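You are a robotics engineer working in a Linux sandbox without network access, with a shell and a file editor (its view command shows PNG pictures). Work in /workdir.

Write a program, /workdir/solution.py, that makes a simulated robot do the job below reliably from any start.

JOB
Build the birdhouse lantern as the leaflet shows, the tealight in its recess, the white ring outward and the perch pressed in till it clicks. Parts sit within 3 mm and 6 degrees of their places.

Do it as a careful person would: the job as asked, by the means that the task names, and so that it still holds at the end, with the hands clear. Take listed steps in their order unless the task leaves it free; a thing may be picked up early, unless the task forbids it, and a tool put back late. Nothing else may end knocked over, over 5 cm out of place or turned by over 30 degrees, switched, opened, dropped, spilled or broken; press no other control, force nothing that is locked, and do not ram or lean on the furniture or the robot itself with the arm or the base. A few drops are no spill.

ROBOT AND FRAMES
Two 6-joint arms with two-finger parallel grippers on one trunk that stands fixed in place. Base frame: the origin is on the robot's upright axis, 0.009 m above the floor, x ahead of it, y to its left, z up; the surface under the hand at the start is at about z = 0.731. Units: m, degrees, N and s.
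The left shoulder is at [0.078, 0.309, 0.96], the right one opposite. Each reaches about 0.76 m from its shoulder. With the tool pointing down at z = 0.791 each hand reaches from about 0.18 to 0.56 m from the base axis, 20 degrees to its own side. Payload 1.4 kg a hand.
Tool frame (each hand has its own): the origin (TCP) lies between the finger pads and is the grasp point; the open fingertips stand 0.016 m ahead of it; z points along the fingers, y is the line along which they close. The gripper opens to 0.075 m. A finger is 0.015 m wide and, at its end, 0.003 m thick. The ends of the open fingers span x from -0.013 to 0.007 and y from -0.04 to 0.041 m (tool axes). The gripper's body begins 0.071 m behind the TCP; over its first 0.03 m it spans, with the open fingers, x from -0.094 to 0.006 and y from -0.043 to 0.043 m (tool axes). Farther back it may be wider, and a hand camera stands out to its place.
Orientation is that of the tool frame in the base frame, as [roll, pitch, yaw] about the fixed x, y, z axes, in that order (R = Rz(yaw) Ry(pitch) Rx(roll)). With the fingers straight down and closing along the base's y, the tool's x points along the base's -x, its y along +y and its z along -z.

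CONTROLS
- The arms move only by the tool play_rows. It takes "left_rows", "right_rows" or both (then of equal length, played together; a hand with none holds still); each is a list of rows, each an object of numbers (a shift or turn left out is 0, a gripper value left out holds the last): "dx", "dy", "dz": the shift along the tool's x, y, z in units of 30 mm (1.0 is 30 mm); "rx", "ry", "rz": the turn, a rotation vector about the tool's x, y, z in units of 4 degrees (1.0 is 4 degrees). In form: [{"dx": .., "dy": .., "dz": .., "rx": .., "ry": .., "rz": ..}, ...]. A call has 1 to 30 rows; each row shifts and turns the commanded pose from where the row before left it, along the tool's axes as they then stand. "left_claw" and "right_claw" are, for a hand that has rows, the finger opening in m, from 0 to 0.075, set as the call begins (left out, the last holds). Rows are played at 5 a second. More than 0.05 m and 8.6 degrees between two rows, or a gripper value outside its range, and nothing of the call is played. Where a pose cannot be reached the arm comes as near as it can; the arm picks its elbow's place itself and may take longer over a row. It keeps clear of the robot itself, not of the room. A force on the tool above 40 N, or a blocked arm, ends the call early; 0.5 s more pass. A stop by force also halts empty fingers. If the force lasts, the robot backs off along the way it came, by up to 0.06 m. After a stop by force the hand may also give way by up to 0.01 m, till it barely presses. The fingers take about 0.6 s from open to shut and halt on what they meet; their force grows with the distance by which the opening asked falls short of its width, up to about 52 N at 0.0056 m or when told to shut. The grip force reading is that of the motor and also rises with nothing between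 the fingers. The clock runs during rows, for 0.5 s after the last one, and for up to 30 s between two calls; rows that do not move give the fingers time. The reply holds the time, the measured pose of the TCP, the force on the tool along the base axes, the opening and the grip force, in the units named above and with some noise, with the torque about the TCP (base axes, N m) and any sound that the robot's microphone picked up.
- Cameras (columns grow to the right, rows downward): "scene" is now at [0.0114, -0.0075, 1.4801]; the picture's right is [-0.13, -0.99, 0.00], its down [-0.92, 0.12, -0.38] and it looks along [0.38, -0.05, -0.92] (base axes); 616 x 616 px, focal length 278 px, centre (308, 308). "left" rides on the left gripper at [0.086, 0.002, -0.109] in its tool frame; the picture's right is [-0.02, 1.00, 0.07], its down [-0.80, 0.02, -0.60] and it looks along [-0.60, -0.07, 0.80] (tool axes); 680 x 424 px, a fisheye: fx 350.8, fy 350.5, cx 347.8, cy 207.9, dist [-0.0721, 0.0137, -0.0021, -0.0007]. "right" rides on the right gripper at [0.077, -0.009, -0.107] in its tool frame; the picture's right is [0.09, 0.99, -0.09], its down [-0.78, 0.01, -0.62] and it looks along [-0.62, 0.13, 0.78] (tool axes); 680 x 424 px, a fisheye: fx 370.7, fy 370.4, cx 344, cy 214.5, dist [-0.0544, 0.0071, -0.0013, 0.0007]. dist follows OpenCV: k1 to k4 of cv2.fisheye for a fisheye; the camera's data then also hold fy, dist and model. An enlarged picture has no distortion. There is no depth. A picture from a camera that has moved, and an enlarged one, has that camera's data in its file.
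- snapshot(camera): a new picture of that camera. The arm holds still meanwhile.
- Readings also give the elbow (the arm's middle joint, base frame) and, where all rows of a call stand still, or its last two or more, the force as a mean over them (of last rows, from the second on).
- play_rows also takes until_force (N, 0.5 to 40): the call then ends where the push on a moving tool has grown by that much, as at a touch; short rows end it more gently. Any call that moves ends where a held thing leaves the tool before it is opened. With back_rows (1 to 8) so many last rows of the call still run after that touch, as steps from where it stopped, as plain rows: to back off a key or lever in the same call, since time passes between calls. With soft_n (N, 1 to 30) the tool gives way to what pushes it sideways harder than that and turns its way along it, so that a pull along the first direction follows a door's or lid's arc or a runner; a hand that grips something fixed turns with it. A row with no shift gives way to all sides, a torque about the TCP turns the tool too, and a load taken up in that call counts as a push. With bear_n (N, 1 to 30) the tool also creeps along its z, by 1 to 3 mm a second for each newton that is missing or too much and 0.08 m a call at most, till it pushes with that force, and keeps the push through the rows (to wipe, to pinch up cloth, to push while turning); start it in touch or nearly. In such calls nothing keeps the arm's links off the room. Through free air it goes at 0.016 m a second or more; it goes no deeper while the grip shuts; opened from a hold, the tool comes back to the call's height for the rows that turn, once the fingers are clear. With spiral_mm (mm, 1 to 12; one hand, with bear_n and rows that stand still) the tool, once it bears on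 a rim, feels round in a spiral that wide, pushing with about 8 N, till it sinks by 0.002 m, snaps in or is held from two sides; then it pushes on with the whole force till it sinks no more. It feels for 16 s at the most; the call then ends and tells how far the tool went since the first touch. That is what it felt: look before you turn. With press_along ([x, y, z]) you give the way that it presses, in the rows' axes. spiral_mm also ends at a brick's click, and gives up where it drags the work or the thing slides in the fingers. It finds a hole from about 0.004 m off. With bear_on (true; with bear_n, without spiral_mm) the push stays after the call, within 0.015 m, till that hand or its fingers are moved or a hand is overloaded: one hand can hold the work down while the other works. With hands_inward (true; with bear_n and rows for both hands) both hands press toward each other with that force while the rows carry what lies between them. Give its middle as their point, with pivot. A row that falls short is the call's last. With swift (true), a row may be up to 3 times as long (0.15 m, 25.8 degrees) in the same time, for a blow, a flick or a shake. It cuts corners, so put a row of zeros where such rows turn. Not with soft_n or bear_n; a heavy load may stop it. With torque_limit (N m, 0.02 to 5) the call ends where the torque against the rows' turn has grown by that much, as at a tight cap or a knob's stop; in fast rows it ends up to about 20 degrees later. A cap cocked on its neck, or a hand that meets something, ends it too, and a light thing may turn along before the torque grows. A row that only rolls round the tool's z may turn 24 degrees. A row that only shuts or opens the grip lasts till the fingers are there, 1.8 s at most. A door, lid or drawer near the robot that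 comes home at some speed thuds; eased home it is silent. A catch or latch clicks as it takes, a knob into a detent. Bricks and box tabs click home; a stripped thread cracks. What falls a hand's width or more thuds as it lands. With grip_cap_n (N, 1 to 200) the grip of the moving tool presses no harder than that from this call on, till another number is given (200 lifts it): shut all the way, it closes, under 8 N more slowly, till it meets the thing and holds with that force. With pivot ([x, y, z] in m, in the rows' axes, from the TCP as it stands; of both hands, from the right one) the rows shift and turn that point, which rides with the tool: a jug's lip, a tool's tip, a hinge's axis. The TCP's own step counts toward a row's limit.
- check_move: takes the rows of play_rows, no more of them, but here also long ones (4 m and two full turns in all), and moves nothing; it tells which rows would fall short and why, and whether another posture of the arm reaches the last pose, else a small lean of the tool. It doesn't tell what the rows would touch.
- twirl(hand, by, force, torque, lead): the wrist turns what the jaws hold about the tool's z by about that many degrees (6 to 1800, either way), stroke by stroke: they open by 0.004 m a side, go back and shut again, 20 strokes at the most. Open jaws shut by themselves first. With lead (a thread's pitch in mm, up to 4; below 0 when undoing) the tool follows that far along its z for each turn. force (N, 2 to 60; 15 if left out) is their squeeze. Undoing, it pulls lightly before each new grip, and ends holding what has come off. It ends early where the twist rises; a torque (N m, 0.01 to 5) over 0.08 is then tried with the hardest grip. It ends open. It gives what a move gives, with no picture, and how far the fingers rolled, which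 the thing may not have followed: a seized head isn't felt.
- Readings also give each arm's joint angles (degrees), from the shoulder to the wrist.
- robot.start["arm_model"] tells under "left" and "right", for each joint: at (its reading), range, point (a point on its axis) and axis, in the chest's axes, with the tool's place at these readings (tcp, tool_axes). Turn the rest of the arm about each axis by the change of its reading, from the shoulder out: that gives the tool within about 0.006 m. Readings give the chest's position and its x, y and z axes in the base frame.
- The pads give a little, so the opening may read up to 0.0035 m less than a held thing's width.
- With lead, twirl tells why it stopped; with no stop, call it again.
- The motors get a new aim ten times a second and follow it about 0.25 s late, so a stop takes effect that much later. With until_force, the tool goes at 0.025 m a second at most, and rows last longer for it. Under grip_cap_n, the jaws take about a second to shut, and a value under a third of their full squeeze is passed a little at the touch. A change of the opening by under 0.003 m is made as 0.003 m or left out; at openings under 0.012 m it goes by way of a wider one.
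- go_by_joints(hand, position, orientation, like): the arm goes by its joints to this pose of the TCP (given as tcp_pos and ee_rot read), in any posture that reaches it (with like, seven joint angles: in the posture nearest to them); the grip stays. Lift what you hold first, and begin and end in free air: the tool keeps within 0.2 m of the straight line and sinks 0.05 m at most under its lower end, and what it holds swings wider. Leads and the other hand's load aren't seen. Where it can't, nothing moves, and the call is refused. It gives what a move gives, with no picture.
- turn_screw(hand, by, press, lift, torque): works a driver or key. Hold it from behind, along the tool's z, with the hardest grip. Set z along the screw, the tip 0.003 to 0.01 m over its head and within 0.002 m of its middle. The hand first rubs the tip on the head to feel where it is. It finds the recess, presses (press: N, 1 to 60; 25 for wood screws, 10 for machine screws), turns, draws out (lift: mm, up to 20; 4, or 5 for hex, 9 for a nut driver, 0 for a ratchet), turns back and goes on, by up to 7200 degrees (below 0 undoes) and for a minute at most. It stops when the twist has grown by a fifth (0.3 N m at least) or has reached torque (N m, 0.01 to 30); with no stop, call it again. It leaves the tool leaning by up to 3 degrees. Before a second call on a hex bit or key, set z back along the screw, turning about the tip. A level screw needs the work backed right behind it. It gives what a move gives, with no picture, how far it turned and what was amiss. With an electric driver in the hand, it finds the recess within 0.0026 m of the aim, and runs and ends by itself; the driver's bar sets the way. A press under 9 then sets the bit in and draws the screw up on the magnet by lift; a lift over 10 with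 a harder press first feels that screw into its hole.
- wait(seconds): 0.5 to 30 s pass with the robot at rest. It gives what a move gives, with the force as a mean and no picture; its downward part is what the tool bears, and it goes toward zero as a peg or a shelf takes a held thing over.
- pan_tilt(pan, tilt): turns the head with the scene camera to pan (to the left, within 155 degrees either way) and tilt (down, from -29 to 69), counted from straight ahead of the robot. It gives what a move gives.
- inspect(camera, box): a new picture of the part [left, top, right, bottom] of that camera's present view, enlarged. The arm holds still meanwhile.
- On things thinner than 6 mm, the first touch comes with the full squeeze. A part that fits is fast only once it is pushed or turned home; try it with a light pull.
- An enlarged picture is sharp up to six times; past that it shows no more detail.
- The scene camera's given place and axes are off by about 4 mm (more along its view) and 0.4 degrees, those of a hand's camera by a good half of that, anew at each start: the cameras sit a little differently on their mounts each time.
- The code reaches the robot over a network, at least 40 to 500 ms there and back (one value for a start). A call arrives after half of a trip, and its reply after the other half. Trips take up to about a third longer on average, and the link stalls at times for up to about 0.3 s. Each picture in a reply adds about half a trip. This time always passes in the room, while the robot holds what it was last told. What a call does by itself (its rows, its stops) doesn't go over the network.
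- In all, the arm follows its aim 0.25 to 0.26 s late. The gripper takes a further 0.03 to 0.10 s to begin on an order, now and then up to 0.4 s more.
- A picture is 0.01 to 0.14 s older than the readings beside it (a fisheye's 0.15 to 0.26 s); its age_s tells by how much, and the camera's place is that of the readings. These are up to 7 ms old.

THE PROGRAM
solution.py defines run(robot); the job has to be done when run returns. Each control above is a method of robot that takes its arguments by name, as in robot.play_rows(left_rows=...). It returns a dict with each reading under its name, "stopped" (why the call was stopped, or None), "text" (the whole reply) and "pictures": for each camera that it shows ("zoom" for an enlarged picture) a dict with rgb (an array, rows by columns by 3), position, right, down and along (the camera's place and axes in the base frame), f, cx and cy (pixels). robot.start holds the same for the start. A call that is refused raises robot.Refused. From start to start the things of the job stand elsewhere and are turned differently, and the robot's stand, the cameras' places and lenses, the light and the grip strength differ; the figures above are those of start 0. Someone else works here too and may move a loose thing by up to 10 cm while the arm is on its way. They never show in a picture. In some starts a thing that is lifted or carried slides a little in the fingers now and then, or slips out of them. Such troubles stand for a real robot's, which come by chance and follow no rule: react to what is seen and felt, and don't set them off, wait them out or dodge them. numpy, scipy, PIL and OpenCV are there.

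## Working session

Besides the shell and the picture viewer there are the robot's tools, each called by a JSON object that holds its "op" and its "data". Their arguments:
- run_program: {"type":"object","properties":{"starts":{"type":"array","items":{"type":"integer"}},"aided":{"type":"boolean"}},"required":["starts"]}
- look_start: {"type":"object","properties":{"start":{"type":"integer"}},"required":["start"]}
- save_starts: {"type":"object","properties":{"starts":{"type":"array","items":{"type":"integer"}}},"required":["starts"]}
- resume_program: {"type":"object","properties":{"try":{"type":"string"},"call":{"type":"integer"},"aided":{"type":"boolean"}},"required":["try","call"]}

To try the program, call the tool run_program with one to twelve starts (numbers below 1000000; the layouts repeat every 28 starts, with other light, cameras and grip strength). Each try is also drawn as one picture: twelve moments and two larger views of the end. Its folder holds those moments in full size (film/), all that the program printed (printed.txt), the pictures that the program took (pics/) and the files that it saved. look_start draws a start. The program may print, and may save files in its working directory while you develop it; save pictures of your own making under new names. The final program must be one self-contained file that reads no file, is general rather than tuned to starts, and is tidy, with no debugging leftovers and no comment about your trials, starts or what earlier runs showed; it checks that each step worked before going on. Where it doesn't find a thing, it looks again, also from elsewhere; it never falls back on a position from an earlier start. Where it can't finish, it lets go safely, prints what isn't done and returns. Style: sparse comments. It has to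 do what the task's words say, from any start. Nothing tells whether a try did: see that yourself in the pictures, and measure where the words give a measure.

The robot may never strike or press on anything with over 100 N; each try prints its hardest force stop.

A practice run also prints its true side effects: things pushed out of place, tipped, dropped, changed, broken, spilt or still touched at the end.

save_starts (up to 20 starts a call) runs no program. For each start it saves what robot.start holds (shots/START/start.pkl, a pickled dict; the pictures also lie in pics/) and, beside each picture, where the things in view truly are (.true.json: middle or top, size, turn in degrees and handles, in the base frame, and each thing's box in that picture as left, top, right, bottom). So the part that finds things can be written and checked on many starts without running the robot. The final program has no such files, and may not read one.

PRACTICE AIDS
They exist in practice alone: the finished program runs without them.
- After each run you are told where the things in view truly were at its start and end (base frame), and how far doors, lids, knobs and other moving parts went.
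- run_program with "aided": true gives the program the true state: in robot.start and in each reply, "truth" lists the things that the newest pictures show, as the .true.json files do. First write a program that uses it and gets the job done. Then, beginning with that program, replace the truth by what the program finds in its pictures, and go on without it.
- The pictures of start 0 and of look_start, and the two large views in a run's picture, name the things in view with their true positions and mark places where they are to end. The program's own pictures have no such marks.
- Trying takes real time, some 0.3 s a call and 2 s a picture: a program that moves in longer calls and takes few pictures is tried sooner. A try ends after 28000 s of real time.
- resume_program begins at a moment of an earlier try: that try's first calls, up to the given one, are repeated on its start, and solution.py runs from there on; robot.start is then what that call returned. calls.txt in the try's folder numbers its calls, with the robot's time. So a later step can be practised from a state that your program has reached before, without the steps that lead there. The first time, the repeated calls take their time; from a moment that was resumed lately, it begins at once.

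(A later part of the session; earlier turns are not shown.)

```bash
cd /workdir && wc -l src/*.py exp/*.py && cat src/a_core.py src/b_shape.py src/c_kit.py
```

```text
   252 src/a_core.py
   142 src/b_shape.py
    70 src/c_kit.py
   204 src/d_fit.py
   193 src/e_robot.py
   199 src/f_find.py
   168 src/g_site.py
   326 src/h_plan.py
   278 src/i_job.py
    38 exp/base.py
    25 exp/calib.py
    53 exp/close.py
    18 exp/fine.py
    78 exp/hook.py
    28 exp/meet.py
    16 exp/push.py
    14 exp/survey.py
    12 exp/t.py
    15 exp/t1.py
    13 exp/t2.py
    13 exp/t3.py
  2155 total
"""Builds the birdhouse lantern: tealight, posts, walls, perch, roof and bird."""
import dataclasses
import functools
import itertools

import cv2
import numpy as np
from numpy.lib.stride_tricks import sliding_window_view
from scipy.linalg import block_diag
from scipy.spatial import KDTree
from scipy.spatial.transform import Rotation

HANDS = ("left", "right")
SIDE = {"left": 1.0, "right": -1.0}
X, Y, Z = np.eye(3)
DEG = np.pi / 180


class Trouble(Exception):
    """A step did not work."""


# ---------------------------------------------------------------- poses

def unit(v):
    v = np.asarray(v, float)
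    return v / np.maximum(norm(v), 1e-12)[..., None]


def turn(vector):
    return Rotation.from_rotvec(np.array(vector, float)).as_matrix()


def turn_vector(R):
    return Rotation.from_matrix(np.array(R)).as_rotvec()


def pose(p=(0, 0, 0), R=np.eye(3)):
    p, R = np.asarray(p, float), np.asarray(R, float)
    T = np.zeros(np.broadcast_shapes(p.shape[:-1], R.shape[:-2]) + (4, 4))
    T[..., :3, :3], T[..., :3, 3], T[..., 3, 3] = R, p, 1
    return T


def upright(p, yaw):
    return pose(p, turn(Z * yaw))


def inverse(T):
    R = np.swapaxes(T[..., :3, :3], -1, -2)
    return pose(-(R @ T[..., :3, 3:])[..., 0], R)


def apply(T, points):
    points = np.asarray(points, float)
    if points.ndim == 1:
        return T[..., :3, :3] @ points + T[..., :3, 3]
    return points @ np.swapaxes(T[..., :3, :3], -1, -2) + T[..., None, :3, 3]


def shifted(T, shift):
    return pose(T[..., :3, 3] + shift, T[..., :3, :3])


def nudged(T, step):
    """T shifted by step[:3] and turned about its own origin by step[3:], in base axes."""
    return pose(T[..., :3, 3] + step[..., :3], turn(step[..., 3:]) @ T[..., :3, :3])


def gap(A, B):
    """The step that takes A to B."""
    R = B[..., :3, :3] @ np.swapaxes(A[..., :3, :3], -1, -2)
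    return np.concatenate([B[..., :3, 3] - A[..., :3, 3], turn_vector(R)], -1)


def yaw_of(T):
    return np.arctan2(T[1, 0], T[0, 0])


def lean_of(T):
    return np.arccos(np.clip(T[..., 2, 2], -1, 1))


def wrap(angle, period=2 * np.pi):
    return (angle + period / 2) % period - period / 2


def norm(v):
    return np.sqrt(np.einsum("...i,...i", v, v))


def grid(*axes):
    return np.stack(np.meshgrid(*axes, indexing="ij"), -1).reshape(-1, len(axes))


class Body:
    """Something with a pose. It may ride on another body."""

    def __init__(self, seat, parent=None):
        self.seat, self.parent = seat, parent

    @property
    def T(self):
        return self.parent.T @ self.seat if self.parent else self.seat

    @property
    def origin(self):
        return self.T[:3, 3]

    @property
    def chain(self):
        return [self] + (self.parent.chain if self.parent else [])

    def put(self, T):
        self.seat = inverse(self.parent.T) @ T if self.parent else T

    def ride(self, parent):
        T, self.parent = self.T, parent
        self.put(T)

    def doubt(self, sigmas, frame=None):
        """The covariance of a step of this body, from spreads (mm, degrees) along a frame's axes."""
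        frame = self.T if frame is None else frame
        M = np.kron(np.eye(2), frame[:3, :3])
        M[:3, 3:] = np.cross(frame[:3, :3].T, self.origin - frame[:3, 3]).T
        M = M * np.maximum(sigmas, 0.003) * np.repeat([0.001, DEG], 3)
        return M @ M.T


# ---------------------------------------------------------------- arm kinematics

DOWN = np.diag([-1.0, 1.0, -1.0])
UPPER_ARM, FOREARM, FOREARM_BEND = 0.264, np.hypot(0.245, 0.06), np.arctan2(0.245, 0.06)
SHOULDER_OUT, WRIST_LINK = 0.02, 0.074
WRIST_TO_TCP = np.array([0.044, 0, 0.1663])
JOINT_LOW = np.array([-100, -88, -88, -178, -88, -118]) * DEG
JOINT_HIGH = np.array([100, 118, 85, -2, 88, 118]) * DEG


def arm_base(hand):
    return np.array([0.06, 0.3 * SIDE[hand], 0.96])


def joints_of(hand, T):
    """Joint angles for tool poses T, and how far the elbow is from stretching out (m)."""
    R = T[..., :3, :3]
    w = T[..., :3, 3] - R @ WRIST_TO_TCP - arm_base(hand)
    swing = np.arctan2(w[..., 1], w[..., 0])
    c, s = np.cos(swing)[..., None], np.sin(swing)[..., None]
    M = R @ DOWN
    out, across = c * M[..., 0, :] + s * M[..., 1, :], c * M[..., 1, :] - s * M[..., 0, :]
    pitch = np.arctan2(out[..., 2], M[..., 2, 2])
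    side = -np.arcsin(np.clip(across[..., 2], -1, 1))
    roll = np.arctan2(across[..., 0], across[..., 1])
    r = np.hypot(w[..., 0], w[..., 1]) + WRIST_LINK * np.sin(pitch) - SHOULDER_OUT
    h = w[..., 2] + WRIST_LINK * np.cos(pitch)
    d = np.hypot(r, h)
    bend = np.arccos(np.clip((d * d - UPPER_ARM ** 2 - FOREARM ** 2) / (2 * UPPER_ARM * FOREARM), -1, 1))
    lift = np.arctan2(r, h) - np.arctan2(FOREARM * np.sin(bend), UPPER_ARM + FOREARM * np.cos(bend))
    elbow = bend - FOREARM_BEND
    q = np.stack([swing, lift, elbow, wrap(pitch - lift - elbow), side, roll], -1)
    return q, UPPER_ARM + FOREARM - d


def arm_points(hand, q):
    """Shoulder, elbow and both wrist joints for joint angles q."""
    out = np.stack([np.cos(q[..., 0]), np.sin(q[..., 0]), 0 * q[..., 0]], -1)
    points = [arm_base(hand) + SHOULDER_OUT * out]
    angles = (q[..., 1], q[..., 1] + q[..., 2] + FOREARM_BEND, q[..., 1:4].sum(-1) + np.pi)
    for length, a in zip((UPPER_ARM, FOREARM, WRIST_LINK), angles):
        points.append(points[-1] + length * (np.sin(a)[..., None] * out + np.cos(a)[..., None] * Z))
    return np.stack(points, -2)


def tool_at(hand, q):
    angles = np.stack([q[..., 0], q[..., 1:4].sum(-1), q[..., 4]], -1)
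    R = Rotation.from_euler("ZYX", angles).as_matrix() @ turn(q[..., 5:] * Z) @ DOWN
    return pose(arm_points(hand, q)[..., 3, :] + R @ WRIST_TO_TCP, R)


def joint_axes(hand, T):
    """A point on each joint's axis and that axis, with the tool at T."""
    q = joints_of(hand, T)[0]
    shoulder, elbow, wrist, knuckle = arm_points(hand, q)
    across = turn(Z * q[0]) @ Y
    side = turn(Z * q[0]) @ turn(Y * q[1:4].sum()) @ X
    return (np.array([arm_base(hand), shoulder, elbow, wrist, knuckle, knuckle]),
            np.array([Z, across, across, across, side, -T[:3, 2]]))


def joint_room(hand, T):
    """How far the poses T are inside the arm's range, as an angle; below 0 where out of reach."""
    q, slack = joints_of(hand, T)
    room = np.minimum(q - JOINT_LOW, JOINT_HIGH - q).min(-1)
    return np.minimum(room, (slack - 0.002) * 8)


# ---------------------------------------------------------------- cameras

OPPONENT = np.array([[0.33, 0.34, 0.33], [0.9, -0.9, 0], [0.45, 0.45, -0.9]], np.float32).T


class View(Body):
    """A picture with its lens and the pose of its camera."""

    def __init__(self, rgb, seat, f, centre, dist=None, parent=None):
        super().__init__(seat, parent)
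        self.rgb, self.f, self.centre, self.dist = rgb, np.ones(2) * f, np.asarray(centre, float), dist
        self.size = np.array(rgb.shape[1::-1])
        self.colours = cv2.GaussianBlur(rgb.astype(np.float32), (0, 0), 0.6) @ OPPONENT

    @classmethod
    def of(cls, picture):
        axes = np.column_stack([picture["right"], picture["down"], picture["along"]])
        return cls(np.ascontiguousarray(picture["rgb"], np.uint8), pose(picture["position"], turn(turn_vector(axes))),
                   (picture["f"], picture.get("fy", picture["f"])), (picture["cx"] - 0.5, picture["cy"] - 0.5),
                   picture["dist"] if picture.get("model") == "fisheye" else None)

    def shrunk(self, factor):
        rgb = cv2.resize(self.rgb, None, fx=factor, fy=factor, interpolation=cv2.INTER_AREA)
        return View(rgb, np.eye(4), self.f * factor, (self.centre + 0.5) * factor - 0.5, self.dist, self)

    def project(self, points):
        local = apply(inverse(self.T), points)
        flat = local[..., :2] / np.maximum(local[..., 2:], 1e-4)
        if self.dist is not None:
            r = np.maximum(norm(flat), 1e-9)
            a = np.arctan(r)
            flat = flat * (a * np.polyval([*self.dist[::-1], 1], a * a) / r)[..., None]
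        return flat * self.f + self.centre

    def rays(self, uv):
        flat = (np.asarray(uv, float) - self.centre) / self.f
        if self.dist is not None:
            a = r = np.maximum(norm(flat), 1e-9)
            for _ in range(8):
                a = r / np.polyval([*self.dist[::-1], 1], a * a)
            flat = flat * (np.tan(np.minimum(a, 1.5)) / r)[..., None]
        return unit(np.concatenate([flat, np.ones_like(flat[..., :1])], -1)) @ self.T[:3, :3].T

    def on_level(self, uv, z):
        rays = self.rays(uv)
        return self.origin + rays * ((z - self.origin[2]) / rays[..., 2])[..., None]

    def sees(self, points, margin=0):
        uv = self.project(points)
        ahead = unit(points - self.origin) @ self.T[:3, 2] > 0.55
        return np.all((uv >= margin) & (uv <= self.size - 1 - margin), -1) & ahead

    def density(self, point):
        """Pixels to the metre at that point."""
        return self.f[0] / norm(point - self.origin)


# ---------------------------------------------------------------- solids

def oblong(a, b, radius=0.0, centre=(0, 0)):
    signs = np.array([(1, 1), (-1, 1), (-1, -1), (1, -1)])
    arc = np.linspace(0, np.pi / 2, 5 if radius else 1)
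    return np.array([sign * (np.array([a, b]) / 2 - radius) + centre
                     + radius * np.array([np.cos(t + k * np.pi / 2), np.sin(t + k * np.pi / 2)])
                     for k, sign in enumerate(signs) for t in arc])


def ring(diameter, centre=(0, 0), sides=24):
    t = np.arange(sides) * 2 * np.pi / sides
    return np.c_[np.cos(t), np.sin(t)] * diameter / 2 + centre


class Prism:
    """An outline (mm, anticlockwise) drawn out from low to high along the third of its axes."""

    def __init__(self, outline, low, high, colour=None, axes=np.eye(3)):
        self.outline, self.axes, self.colour = np.asarray(outline, float) / 1000, np.asarray(axes, float), colour
        self.low = np.r_[self.outline.min(0), low / 1000]
        self.high = np.r_[self.outline.max(0), high / 1000]
        self.cell = max((self.high - self.low)[:2].max() / 700, 5e-5)
        cells = (self.outline - self.low[:2]) / self.cell + 2
        mask = np.zeros(np.ceil(cells.max(0)[::-1] + 3).astype(int), np.uint8)
        cv2.fillPoly(mask, [np.round(cells * 16).astype(np.int32)], 1, shift=4)
        inner, outer = (cv2.distanceTransform(m, cv2.DIST_L2, 5) for m in (mask, 1 - mask))
        self.field = np.where(mask, 1 - inner, outer) * self.cell

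    def distance(self, points):
        p = points @ self.axes.T
        near = np.clip(p[..., :2], self.low[:2], self.high[:2])
        i = ((near - self.low[:2]) / self.cell + 2.5).astype(int)
        flat, beyond = self.field[i[..., 1], i[..., 0]], norm(p[..., :2] - near)
        flat = np.where(beyond > 0, np.hypot(np.maximum(flat, 0), beyond), flat)
        along = np.maximum(self.low[2] - p[..., 2], p[..., 2] - self.high[2])
        return np.minimum(np.maximum(flat, along), 0) + np.hypot(np.maximum(flat, 0), np.maximum(along, 0))

    def chords(self, start, step):
        """Where the lines start + t * step enter and leave the prism's box, for t in 0..1."""
        o, d = start @ self.axes.T, step @ self.axes.T
        d = np.where(abs(d) < 1e-9, 1e-9, d)
        a, b = (self.low - o) / d, (self.high - o) / d
        return np.maximum(np.minimum(a, b).max(-1), 0), np.minimum(np.maximum(a, b).min(-1), 1)

    def edges(self, hollow=False, piece=0.005):
        """Short pieces of the edges: middle, half length as a vector, and both faces' normals."""
        corners = np.c_[self.outline, np.zeros(len(self.outline))]
        sides = np.roll(corners, -1, 0) - corners
        normals = unit(np.cross(sides, Z)) * (-1 if hollow else 1)
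        lines = []
        for k, (p, side, n) in enumerate(zip(corners, sides, normals)):
            lines += [(p + Z * self.low[2], side, n, -Z), (p + Z * self.high[2], side, n, Z),
                      (p + Z * self.low[2], Z * (self.high[2] - self.low[2]), n, normals[k - 1])]
        pieces = []
        for p, side, a, b in lines:
            count = max(1, round(norm(side) / piece))
            pieces += [(p + side * (k + 0.5) / count, side / count / 2, a, b) for k in range(count)]
        return np.array(pieces) @ self.axes


class Shape:
    """Prisms joined together, less those that are cut out of them."""

    def __init__(self, solids, cuts=()):
        self.solids, self.cuts = solids, cuts
        groups = [p.edges() for p in solids] + [p.edges(hollow=True) for p in cuts]
        colours = np.repeat([str(p.colour) for p in (*solids, *cuts)], [len(g) for g in groups])
        edges = np.concatenate(groups)
        keep = abs(self.distance(edges[:, 0])) < 4e-4
        self.edges, self.colours = edges[keep], colours[keep]
        ends = np.concatenate([self.edges[:, 0] + sign * self.edges[:, 1] for sign in (1, -1)])
        self.low, self.high = ends.min(0), ends.max(0)
        self.corners = np.array(list(itertools.product(*zip(self.low, self.high))))
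        self.points = ends[np.unique(np.round(ends / 0.008), axis=0, return_index=True)[1]]

    def distance(self, points):
        d = np.min([p.distance(points) for p in self.solids], 0)
        return np.max([d] + [-p.distance(points) for p in self.cuts], 0)

    def hides(self, points, eye):
        hidden = np.zeros(len(points), bool)
        for prism in self.solids:
            enter, leave = prism.chords(points, eye - points)
            k = np.flatnonzero((leave > enter) & ~hidden)
            if len(k):
                t = enter[k, None] + (leave - enter)[k, None] * np.linspace(0.02, 0.98, 14)
                probes = points[k, None] + t[..., None] * (eye - points)[k, None]
                hidden[k] = self.distance(probes).min(1) < -2.5e-4
        return hidden


class Part(Body):
    """A thing in the room. Its shape has the nominal size, which scale turns into the real one."""

    def __init__(self, kind, seat, scale=1.0, parent=None):
        super().__init__(seat, parent)
        self.kind, self.shape, self.scale = kind, SHAPES[kind], scale
        self.home, self.source, self.lost = None, None, False

    def lose(self):
        self.ride(None)
        self.home, self.lost = None, True

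    def at(self, T):
        return Part(self.kind, T, self.scale)

    def rescale(self, factor, eye):
        """Changes size and distance together, so that the part looks the same from eye."""
        centre = np.zeros(3) if self.parent else eye
        self.seat, self.scale = shifted(self.seat, (self.seat[:3, 3] - centre) * (factor - 1)), self.scale * factor
        if self.home is not None:
            self.home = pose(self.home[:3, 3] * factor, self.home[:3, :3])

    def place(self, local):
        return apply(self.T, np.asarray(local) * self.scale)

    def local(self, points):
        T = self.T
        return (points - T[:3, 3]) @ (T[:3, :3] / self.scale)

    def distance(self, points, within=0.09):
        """Distances to the surface, as far as they are within that range."""
        local = self.local(points)
        near = np.all((local > self.shape.low - within) & (local < self.shape.high + within), -1)
        found = np.full(near.shape, within)
        if near.any():
            found[near] = np.minimum(self.shape.distance(local[near]) * self.scale, within)
        return found

    def hides(self, points, eye):
        return self.shape.hides(self.local(points), self.local(eye))

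    @property
    def corners(self):
        return self.place(self.shape.corners)

    @property
    def middle(self):
        return self.corners.mean(0)


# ---------------------------------------------------------------- the kit, at nominal size (mm)

SIDEWAYS, LENGTHWAYS = np.array([X, Z, -Y]), np.array([Y, Z, X])
SOCKETS = [(50, 42), (-50, 42), (-50, -42), (50, -42)]
RACK_SOCKETS = [(-80, -33), (-80, 33), (-20, -33), (-20, 33)]
RACK_SLOTS = [(-56, -32), (56, -32), (-56, 32), (56, 32)]
GABLE = [(-44, 0), (44, 0), (44, 93.1), (0, 124), (-44, 93.1)]
POST = [(-10, -10), (10, -10), (10, -2.5), (5.4, -2.5), (5.4, 2.5), (10, 2.5), (10, 10), (2.5, 10), (2.5, 5.4),
        (-2.5, 5.4), (-2.5, 10), (-10, 10)]
SLOPES = [(-75.6, 3.5), (-73.1, 0), (0, 51.2), (73.1, 0), (75.6, 3.5), (0, 56.4)]
BIRD = [(-27, 38), (-23, 28), (-16, 19.5), (-9, 15.5), (-1, 14), (7, 15.5), (14, 20.5), (18, 27), (20, 35), (19.5, 42),
        (16, 47), (11, 48.3), (6, 46), (3, 40), (-1, 35), (-8, 33), (-17, 34)]
FINGER_FACE = [(6.3, -58), (6.3, 12), (4.3, 14), (-1.7, 14), (-9.1, 11.5), (-27.7, -9), (-52.7, -31), (-94, -58)]
FINGER_BACK = [(3.6, -55), (23.9, -55), (6.3, -11), (2.8, 12), (0.2, 14), (0, 12)]
LEAFLET_FACE = np.array([X, [0, 0.5, 0.866], [0, -0.866, 0.5]])


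def heart(height):
    t = np.linspace(2 * np.pi, 0, 28, endpoint=False)
    up = 13 * np.cos(t) - 5 * np.cos(2 * t) - 2 * np.cos(3 * t) - np.cos(4 * t)
    return np.c_[16 * np.sin(t) ** 3, up] * 1.06 + (0, height)


def board(outline, colour=None, half=2.0):
    return Prism(outline, -half, half, colour, SIDEWAYS)


def rod(diameter, sides, low, high, colour):
    return Prism(ring(diameter, sides=sides), low, high, colour, LENGTHWAYS)


def finger(side):
    splay = turn(np.array([2.9, 0, -0.25]) * side * DEG)
    return Shape([Prism(FINGER_FACE, *sorted((-0.5 * side, -2.1 * side)), None, SIDEWAYS @ splay.T),
                  Prism(FINGER_BACK, *sorted((4.3 * side, 6.8 * side)), None, [side * Y, Z, side * X])])


SHAPES = {
    "floor": Shape([Prism(oblong(150, 134, 7), 0, 16, "brown")],
                   [Prism(oblong(13.3, 13.3, centre=c), 3.6, 16) for c in SOCKETS] + [Prism(ring(41), 10.5, 16)]),
    "post rack": Shape([Prism(oblong(210, 110, 6), 0, 16)],
                       [Prism(oblong(13.3, 13.3, centre=c), 3.6, 16) for c in RACK_SOCKETS]
                       + [Prism(ring(7.4, (60, 0), 12), 6, 16)]),
    "wall rack": Shape([Prism(oblong(220, 110, 6), 0, 19)], [Prism(oblong(93, 5.5, centre=c), 5, 19) for c in RACK_SLOTS]),
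    "tealight": Shape([Prism(ring(38), 0, 18.6, "white"), Prism(ring(8, sides=12), 21, 29, "yellow")]),
    "post": Shape([Prism(POST, 0, 80), Prism(oblong(11.6, 11.6), -11, 0)]),
    "low wall": Shape([board(oblong(72.4, 80, centre=(0, 40)), "teal")], [board(heart(48))]),
    "gable wall": Shape([board(GABLE, "green")], [board(heart(68))]),
    "entrance wall": Shape([board(GABLE, "yellow")], [board(ring(28.4, (0, 72))), board(ring(6.2, (0, 40), 12))]),
    "perch": Shape([rod(5, 12, 0, 7, None), rod(16, 6, -3.8, 0, "red"), rod(8, 12, -24, -3.8, None),
                    rod(16, 6, -40, -24, "red")]),
    "roof": Shape([board(SLOPES, "red", 62), Prism(oblong(16, 126), 52, 72, "white")], [Prism(ring(7, sides=12), 62, 72)]),
    "bird": Shape([board(BIRD, "blue", 6), board([(19, 37), (24, 40), (19, 43)]),
                   Prism(ring(6, sides=12), 0, 10), Prism(ring(10, sides=12), 10, 15)]),
    "leaflet": Shape([Prism(oblong(440, 322, centre=(0, 161)), -3, 0, "white", LEAFLET_FACE)],
                     [Prism(oblong(420, 139, centre=(0, up)), -0.5, 0, None, LEAFLET_FACE) for up in (80, 219)]),
    "plate": Shape([Prism(oblong(300, 820), 810, 893), Prism(oblong(80, 80, centre=(-30, 0)), 893, 1400)]),
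    "finger": finger(1),
    "thumb": finger(-1),
    "palm": Shape([Prism(oblong(100, 90, centre=(-44, 0)), -88, -57), Prism(ring(60, (-44, 0), 12), -195, -88),
                   Prism(oblong(30, 36, centre=(-80, 0)), -112, -88), Prism(oblong(90, 18, centre=(30, 0)), -128, -112),
                   Prism(oblong(36, 44, centre=(96, 0)), -144, -112)]),
}
SYMMETRY = {"floor": 180, "roof": 180, "gable wall": 180, "low wall": 180, "post rack": 180, "tealight": 15}


def spot(x, y, z, yaw, scale):
    return upright(np.array([x, y, z]) * scale / 1000, yaw * DEG)
```

```bash
cd /workdir && cat src/d_fit.py src/e_robot.py
```

```text
# ---------------------------------------------------------------- fitting shapes to pictures

# hue, its range (degrees), and the least and most saturation
COLOURS = {"red": (0, 16, 0.52, 1), "yellow": (45, 14, 0.62, 1), "green": (103, 25, 0.4, 1), "teal": (166, 24, 0.35, 1),
           "blue": (218, 18, 0.38, 1), "brown": (20, 13, 0.3, 0.62), "white": (0, 180, 0, 0.42)}


def paint_map(rgb, colour):
    hue, reach, pale, full = COLOURS[colour]
    h, s, v = np.moveaxis(cv2.cvtColor(rgb.astype(np.float32) / 255, cv2.COLOR_RGB2HSV), -1, 0)
    if colour == "white":
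        return np.clip((full - s) / 0.35, 0, 1) * np.clip((v - 0.35) / 0.55, 0, 1)
    light = 0.78 if colour == "brown" else 1
    misses = [(abs(wrap(h - hue, 360)) - reach) / 10, (pale - s) / 0.12, (s - full) / 0.12, (0.15 - v) / 0.1, (v - light) / 0.2]
    return np.clip(1 - np.max(misses, 0), 0, 1)


def sample(image, uv):
    flat = uv.reshape(len(uv), -1, 2).astype(np.float32)
    values = cv2.remap(image, flat, None, cv2.INTER_LINEAR, borderMode=cv2.BORDER_REPLICATE)
    return values.reshape(uv.shape[:-1] + image.shape[2:])


class Track:
    """The edges of one part that one picture should show."""

    def __init__(self, view, part, blockers=(), most=None):
        self.view, self.part = view, part
        edges = part.shape.edges
        sight = unit(part.local(view.origin) - edges[:, 0])
        along, a, b = np.einsum("ni,nki->kn", sight, unit(edges[:, 1:]))
        sharp = (edges[:, 2] * edges[:, 3]).sum(1) < 0.8
        k = np.flatnonzero(np.where(sharp, np.maximum(a, b) > 0.05, a * b < 0) & (abs(along) < 0.98))
        k = k[view.sees(part.place(edges[k, 0]), 2)]
        if most and len(k):
            run = np.cumsum(norm(edges[k, 1]))
            k = k[np.unique(np.searchsorted(run, np.arange(most) * 0.618 % 1 * run[-1]))]
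        for other in blockers:
            k = k[~other.hides(part.place(edges[k, 0]), view.origin)]
        self.edges, self.outline, self.colours = edges[k], (a * b < 0)[k], part.shape.colours[k]
        self.density = view.density(part.middle)
        self.support, self.extent = 0.0, (2 * norm(edges[k, 1]) * np.sqrt(1 - along[k] ** 2)).sum()

    def image_edges(self):
        """Pixels of the edge pieces, their half lengths, and normals that point off the part."""
        middle, half, a, b = self.edges.transpose(1, 0, 2)
        uv, end, outside = self.view.project(self.part.place([middle, middle + half, middle + 1e-4 * (a + b)]))
        normal = unit(end - uv)[:, ::-1] * (1, -1)
        return uv, end - uv, normal * np.where((normal * (outside - uv)).sum(1) < 0, -1, 1)[:, None]

    def search(self, spread):
        """Looks across each edge piece for changes of colour, about spread (m) to either side."""
        self.spread = max(spread * self.density, 0.8)
        self.uv, half, self.normal = self.image_edges()
        step = max(0.5, self.spread / 6)
        count = int(3 * self.spread / step) + 4
        steps = np.arange(-count, count + 1) * step
        probes = (self.uv[:, None, None] + steps[:, None, None] * self.normal[:, None, None]
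                  + np.linspace(-0.7, 0.7, 5)[:, None] * half[:, None, None])
        profile = sample(self.view.colours, probes).mean(2)
        slope = norm(profile[:, 2:] - profile[:, :-2])
        before, here, after = slope[:, :-2], slope[:, 1:-1], slope[:, 2:]
        peak = (here >= before) & (here > after)
        self.offsets = steps[2:-2] + step / 2 * (after - before) / np.maximum(2 * here - before - after, 1e-6) * peak
        self.strength = peak * here ** 2 / (here ** 2 + 2.5 ** 2) * np.sqrt(np.minimum(here, 30) / 30)
        self.length = np.minimum(norm(half) / self.density / 0.0025, 1)

    def misses(self):
        """How far each piece is from its likeliest edge, and the weight of that."""
        moved = self.view.project(self.part.place(self.edges[:, 0])) - self.uv
        misses = self.offsets - (moved * self.normal).sum(1)[:, None]
        odds = self.strength * np.exp(-0.5 * (misses / self.spread) ** 2)
        self.hits = np.minimum(odds.max(1) / 0.3, 1)
        self.support = np.average(self.hits, weights=self.length)
        share = odds.max(1) / (odds.sum(1) + 0.08)
        weights = share * self.length / (self.spread ** 2 + (4e-4 * self.density) ** 2)
        return misses[np.arange(len(misses)), odds.argmax(1)], weights

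    def flow(self, body):
        """How the pieces move in the picture for a step of the body."""
        sign = (body in self.part.chain) - (body in self.view.chain)
        if not sign:
            return np.zeros((len(self.edges), 2, 6))
        points = self.part.place(self.edges[:, 0])
        moved = self.view.project(points + 1e-5 * np.eye(3)[:, None]) - self.view.project(points)
        pull = sign * moved.transpose(1, 2, 0) / 1e-5
        return np.concatenate([pull, np.cross((points - body.origin)[:, None], pull)], -1)

    def rates(self, body):
        return np.einsum("ni,nij->nj", self.normal, self.flow(body))

    def paint(self):
        """The share of the outline that has the part's own colour just inside it."""
        uv, _, normal = self.image_edges()
        inside = uv - normal * max(1.5, 0.0012 * self.density)
        shares = [paint_map(sample(self.view.rgb, inside[None, k]), colour)[0]
                  for colour in COLOURS if (k := self.outline & (self.colours == colour)).any()]
        return np.concatenate(shares).mean() if shares else 1.0


def fit(tracks, doubts, spreads, homes=None):
    """Moves the bodies in doubts till the tracks lie on their pictures' edges; gives their new covariance.

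    A key of doubts is a body, or a tuple of bodies that share a covariance. homes holds the seats that the doubts
    are centred on, where these aren't the present ones.
    """
    bodies = [body for key in doubts for body in (key if isinstance(key, tuple) else [key])]
    homes = [Body((homes or {}).get(b, b.seat), b.parent) for b in bodies]
    H = prior = np.linalg.inv(block_diag(*doubts.values()))
    tracks = [t for t in tracks if len(t.edges)]
    for spread in spreads if tracks else ():
        for track in tracks:
            track.search(spread / 1000)
        J = np.vstack([np.hstack([t.rates(b) for b in bodies]) for t in tracks])
        for _ in range(4):
            miss, weights = np.hstack([t.misses() for t in tracks])
            away = gap(np.array([home.T for home in homes]), np.array([b.T for b in bodies])).ravel()
            H = prior + J.T @ (J * weights[:, None])
            for body, step in zip(bodies, np.linalg.solve(H, J.T @ (weights * miss) - prior @ away).reshape(-1, 6)):
                body.put(nudged(body.T, step))
    return np.linalg.inv(H)


def harmonics(double):
    return np.stack([double.real, double.imag, (double ** 2).real, (double ** 2).imag])


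class Chart:
    """A picture's edge directions and paints, prepared for sliding outlines over them."""

    def __init__(self, view):
        self.view = view
        gx, gy = (cv2.Sobel(view.colours, cv2.CV_32F, *d, scale=1 / 8) for d in ((1, 0), (0, 1)))
        double = ((gx + 1j * gy) ** 2).sum(-1)
        power = abs(double)
        weight = power / (power + 3.0 ** 2) * (np.minimum(power, 400) / 400) ** 0.15
        layers = [*(harmonics(double / (power + 1e-6)) * weight), *(paint_map(view.rgb, c) for c in COLOURS)]
        self.layers = np.array([cv2.GaussianBlur(layer, (0, 0), 1.2) for layer in layers], np.float32)
        self.padded, self.border, self.spots = self.layers, 0, {}

    def slide(self, tracks, reach):
        """How well the tracks agree with the picture at each shift of up to reach pixels."""
        if self.border < 2 * reach:
            self.border = 2 * reach + 8
            self.padded = np.pad(self.layers, ((0, 0), (self.border,) * 2, (self.border,) * 2))
        windows = sliding_window_view(self.padded, (2 * reach + 1,) * 2, (1, 2))
        terms = []
        for track in tracks:
            uv, _, normal = track.image_edges()
            for layer, weights in enumerate(harmonics((normal @ (1, 1j)) ** 2)):
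                terms.append(np.c_[np.full(len(uv), layer), uv, weights / 2])
            for layer, colour in enumerate(COLOURS, 4):
                k = track.outline & (track.colours == colour)
                for side, weight in ((-1.5, 0.6), (2.5, -0.3)) if k.any() else ():
                    terms.append(np.c_[np.full(k.sum(), layer), uv[k] + side * normal[k], np.full(k.sum(), weight)])
        terms = np.concatenate(terms)
        terms = terms[np.all((terms[:, 1:3] > -reach) & (terms[:, 1:3] < self.view.size - 1 + reach), 1)]
        layer, u, v = np.round(terms[:, :3] + np.array([0, 1, 1]) * (self.border - reach)).astype(int).T
        total = np.tensordot(terms[:, 3].astype(np.float32), windows[layer, v, u], 1)
        return total / max(sum(len(t.edges) for t in tracks), 30)

    def patches(self, colour, width, count=400):
        """The pixels where the clearest patches of that colour and about that width are."""
        if (colour, width) not in self.spots:
            paint = self.layers[4 + list(COLOURS).index(colour)]
            scores = cv2.GaussianBlur(paint, (0, 0), 0.3 * width) - 0.9 * cv2.GaussianBlur(paint, (0, 0), 0.7 * width)
            v, u = np.nonzero((scores >= cv2.dilate(scores, np.ones((7, 7), np.uint8))) & (scores > 0.03))
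            self.spots[colour, width] = np.c_[u, v][np.argsort(-scores[v, u])[:count]]
        return self.spots[colour, width]


@functools.lru_cache(5)
def chart_of(view, factor):
    return Chart(view.shrunk(factor))


def search(view, parts, body, doubt, blockers=(), span=100):
    """Tries the poses of body that its doubt allows, with the parts about span pixels wide; gives the best score."""
    corners = np.concatenate([p.corners for p in parts])
    width = norm(np.ptp(corners, axis=0)) * 0.75 * view.density(corners.mean(0))
    factor = min(2 ** (round(2 * np.log2(span / width)) / 2), 1)
    chart, home = chart_of(view, factor), body.T
    tracks = [t for p in parts if len((t := Track(chart.view, p, blockers, 30 + 60 // len(parts))).edges)]
    if sum(len(t.edges) for t in tracks) < 6:
        return 0.0
    root = np.linalg.cholesky(doubt)
    flow = np.concatenate([t.flow(body) for t in tracks]) @ root
    shift = flow.mean(0)
    gain = shift.T @ np.linalg.inv(shift @ shift.T + 0.3 * np.eye(2))
    _, sizes, modes = np.linalg.svd((flow @ (np.eye(6) - gain @ shift)).reshape(-1, 6), full_matrices=False)
    counts = np.round(1.25 * sizes / np.sqrt(len(flow))).astype(int)
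    trials = grid(*(np.arange(-n, n + 1) * 2.5 / (n + 0.5) for n in counts))
    reach = int(3 * np.linalg.norm(shift, 2)) + 2
    offsets = grid(*[np.arange(-reach, reach + 1)] * 2)[:, ::-1] @ gain.T
    results = []
    for trial in trials[norm(trials) < 2.6] @ modes @ (np.eye(6) - gain @ shift):
        body.put(nudged(home, root @ trial))
        scores = chart.slide(tracks, reach).ravel() - 0.003 * (norm(offsets) ** 2 + trial @ trial)
        results.append((scores.max(), trial + offsets[scores.argmax()]))
    score, step = max(results, key=lambda result: result[0])
    body.put(nudged(home, root @ step))
    return score


# ---------------------------------------------------------------- the robot

WIDE_OPEN, FINGERTIP = 0.075, 0.016
HAND_MASS_AT = np.array([-0.03, 0, -0.11])
FINGER_RIBS = [(16, -5, 3), (8, -14, 4), (0, -22, 6), (-10, -33, 8), (-20, -44, 13), (-30, -57, 18), (-42, -88, 24),
               (-58, -92, 26)]
FINGER_BALLS = [(x, side * y, z, 0.5) for z, end, back in FINGER_RIBS for x in np.linspace(end, 6, 2 + (6 - end) // 20)
                for side in (1, -1) for y in (0.5, back)]
HAND_BALLS = np.array(FINGER_BALLS + [(x, y, -73, 15) for x in (-82, -56, -32, -6) for y in (-32, 0, 32)]
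                      + [(-44, 0, z, 31) for z in (-100, -125, -150, -170)] + [(-78, 0, -96, 21), (90, -3, -120, 27)]
                      + [(x, 0, -120, 9) for x in (-5, 12, 29, 46, 63)]) / 1000


def hand_balls(opening):
    """Middles and radii of balls that cover a hand, in its tool frame."""
    middles, count = HAND_BALLS[:, :3].copy(), len(FINGER_BALLS)
    middles[:count, 1] += np.sign(middles[:count, 1]) * opening / 2
    return middles, HAND_BALLS[:, 3]


def hand_parts(opening, tool=None):
    return [Part(kind, pose(Y * side * opening / 2), 1.0, tool) for kind, side in (("finger", 1), ("thumb", -1), ("palm", 0))]


def limb_balls(hand, T):
    """Middles and radii of balls that cover an arm from its shoulder to its wrist."""
    q = joints_of(hand, T)[0]
    shoulder, elbow, wrist, knuckle = np.moveaxis(arm_points(hand, q), -2, 0)
    across = np.stack([-np.sin(q[..., 0]), np.cos(q[..., 0]), 0 * q[..., 0]], -1)
    motor = np.cross(across, unit(wrist - knuckle))
    crook = elbow + 0.06 * np.cross(unit(wrist - elbow), across)
    middles = [a + (b - a) * t for a, b in ((shoulder, elbow), (crook, wrist)) for t in np.linspace(0, 1, 7)]
    middles += [knuckle + 0.06 * motor, (wrist + knuckle) / 2 + 0.05 * motor]
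    return np.stack(middles, -2), np.array([0.048] * 9 + [0.04] * 5 + [0.04, 0.034])


class Errors:
    """A running estimate of how far the tools truly are from their readings.

    Shared by the arms: shift, yaw and scale of the scene camera's world. For each arm: joint offsets, play and
    sag under gravity, and a remainder that holds only near the posture of the last look.
    """

    SHARED = [0.007, 0.007, 0.006, 0.5 * DEG, 0.011]
    OWN = np.r_[np.array([0.5, 0.5, 0.5, 1.3, 1.3, 1.3, 0.35, 0.35, 0.35, 1, 1, 3, 3]) * DEG, np.ones(9)]

    def __init__(self, eye):
        self.eye, self.anchors = eye, {hand: np.zeros(6) for hand in HANDS}
        self.covariance = np.diag(np.r_[self.SHARED, self.OWN, self.OWN] ** 2)
        self.state = np.zeros(len(self.covariance))
        self.columns = dict(zip(HANDS, np.split(np.arange(5, len(self.state)), 2)))
        for columns in self.columns.values():
            self.state[columns[6:9]] = 0.9 * DEG

    def kinship(self, hand, read):
        return np.exp(-(norm(joints_of(hand, read)[0] - self.anchors[hand]) / 0.7) ** 2)

    def rates(self, hand, read):
        points, axes = joint_axes(hand, read)
        out = read[:3, 3] - self.eye
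        joints = np.c_[np.cross(axes, read[:3, 3] - points), axes].T
        levers = (np.cross(apply(read, HAND_MASS_AT) - points, -Z) * axes).sum(1)
        loaded = np.tanh(levers[3:] / (0.02, 0.02, 0.008))
        remainder = np.c_[joints * np.r_[0.15, 0.1, 0.1, 0.8 - 0.6 * loaded ** 2] * DEG, np.eye(6, 3) * 5e-4]
        J = np.zeros((6, len(self.state)))
        J[:3, :3], J[:, 3], J[:3, 4] = np.eye(3), np.r_[np.cross(Z, out), Z], out
        J[:, self.columns[hand]] = np.c_[joints, joints[:, 3:] * loaded, (joints * levers)[:, 1:5],
                                         remainder * self.kinship(hand, read)]
        return J

    def offset(self, hand, read):
        return self.rates(hand, read) @ self.state

    def expect(self, arms):
        """Moves on to a look from the arms' present postures and gives the joint doubt of their poses."""
        for arm in arms:
            kin, local = self.kinship(arm.hand, arm.read), self.columns[arm.hand][13:]
            self.state[local] *= kin
            self.covariance[local] *= kin
            self.covariance[:, local] *= kin
            self.covariance[local, local] += 1 - 0.7 * kin ** 2
            self.anchors[arm.hand] = joints_of(arm.hand, arm.read)[0]
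        J = np.vstack([self.rates(arm.hand, arm.read) for arm in arms])
        return J @ self.covariance @ J.T

    def learn(self, arms, before, after):
        """Takes in the poses that a look gave the arms, and how it narrowed their doubt."""
        J = np.vstack([self.rates(arm.hand, arm.read) for arm in arms])
        gain = self.covariance @ J.T @ np.linalg.inv(before)
        self.state += gain @ (np.concatenate([gap(arm.read, arm.T) for arm in arms]) - J @ self.state)
        narrowed = self.covariance - gain @ (before - after) @ gain.T
        self.covariance = (narrowed + narrowed.T) / 2

    def take_scale(self):
        """The factor by which the scene camera's world has to grow; it then counts as done."""
        factor, self.state[4] = 1 / (1 + self.state[4]), 0
        return factor


class Arm(Body):
    """One arm. Its pose is the true one of its tool, as far as that is known."""

    def __init__(self, hand, robot, errors):
        super().__init__(np.eye(4))
        self.hand, self.robot, self.errors = hand, robot, errors
        self.load = self.other = None
        self.note(robot.start)
        self.aim, self.mount = self.read, Body(np.eye(4), self)
        self.lens = self.mounted(robot.start["pictures"][hand])

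    def note(self, reply):
        angles = reply[self.hand + "_ee_rot"]
        self.read = pose(reply[self.hand + "_tcp_pos"], Rotation.from_euler("xyz", angles, degrees=True).as_matrix())
        self.opening, self.force = reply[self.hand + "_grip_width"], np.array(reply[self.hand + "_wrist_force"])
        self.reckon()

    def reckon(self):
        self.seat = nudged(self.read, self.errors.offset(self.hand, self.read))

    def setting(self, T):
        """The reading at which the tool truly is at T."""
        read = T
        for _ in range(3):
            read = nudged(T, -self.errors.offset(self.hand, read))
        return read

    def mounted(self, picture):
        view = View.of(picture)
        view.seat, view.parent = inverse(self.read) @ view.seat, self.mount
        return view

    def hides(self, points, eye):
        middles, radii = limb_balls(self.hand, self.T)
        rays = unit(points - eye)
        along = np.clip(rays @ (middles - eye).T, 0.03, norm(points - eye)[:, None])
        hidden = (norm(eye + along[..., None] * rays[:, None] - middles) < radii).any(1)
        for part in hand_parts(self.opening, self):
            hidden[~hidden] = part.hides(points[~hidden], eye + 0.02 * rays[~hidden])
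        return hidden

    def distance(self, points):
        middles, radii = limb_balls(self.hand, self.T)
        limbs = (norm(points[..., None, :] - middles) - radii).min(-1)
        return np.min([limbs] + [part.distance(points) for part in hand_parts(self.opening, self)], 0)

    def rows(self, aims):
        poses = np.array([self.aim, *aims])
        steps, self.aim = inverse(poses[:-1]) @ poses[1:], poses[-1]
        return [dict(zip(("dx", "dy", "dz", "rx", "ry", "rz"), map(float, row)))
                for row in np.c_[steps[:, :3, 3] / 0.03, turn_vector(steps[:, :3, :3]) / (4 * DEG)]]

    def play(self, *paths, **options):
        """Sends the commanded pose along a path, and that of the other arm along a second. Gives the last reply."""
        arms = (self, self.other)
        for first in range(0, len(paths[0]), 30):
            rows = {arm.hand + "_rows": arm.rows(path[first:first + 30]) for arm, path in zip(arms, paths)}
            reply = self.robot.play_rows(**rows, **options)
            cut = reply["stopped"] or "out of reach" in reply["text"]
            for arm in arms:
                arm.note(reply)
                if cut and arm.hand + "_rows" in rows:
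                    arm.aim = arm.read
            for arm in arms:
                if arm.load and (arm.opening < 0.001 or arm is self and "left the tool" in str(reply["stopped"])):
                    part, arm.load = arm.load, None
                    part.lose()
                    raise Trouble(f"the {part.kind} slipped out of the fingers")
            if cut:
                break
        return reply

    def move(self, T, stride=0.02, **options):
        """Takes the tool straight to T."""
        step = gap(self.read, self.setting(T))
        count = int(max(norm(step[:3]) / stride, norm(step[3:]) / (5 * DEG))) + 1
        return self.play(nudged(self.aim, np.r_[1:count + 1, count][:, None] / count * step), **options)

    def steer(self, T, points=((0, 0, 0),), within=0.0008, tries=3):
        """Moves to T and works against the joints' friction till these points of the tool are in place."""
        for _ in range(tries):
            if self.move(T)["stopped"]:
                raise Trouble(f"the {self.hand} hand met something")
            if norm((apply(self.T, points) - apply(T, points)) * (1, 1, 0.5)).max() < within:
                break

    def ease(self, *ways):
        """Rocks the tool a little along each of these directions."""
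        self.play([shifted(self.aim, way * reach) for way in ways for reach in (0.002, -0.002, 0.0012, -0.0006, 0)])

    def grip(self, opening, force=200):
        return self.play([self.aim] * 2, **{self.hand + "_claw": float(np.clip(opening, 0, WIDE_OPEN))}, grip_cap_n=force)
```

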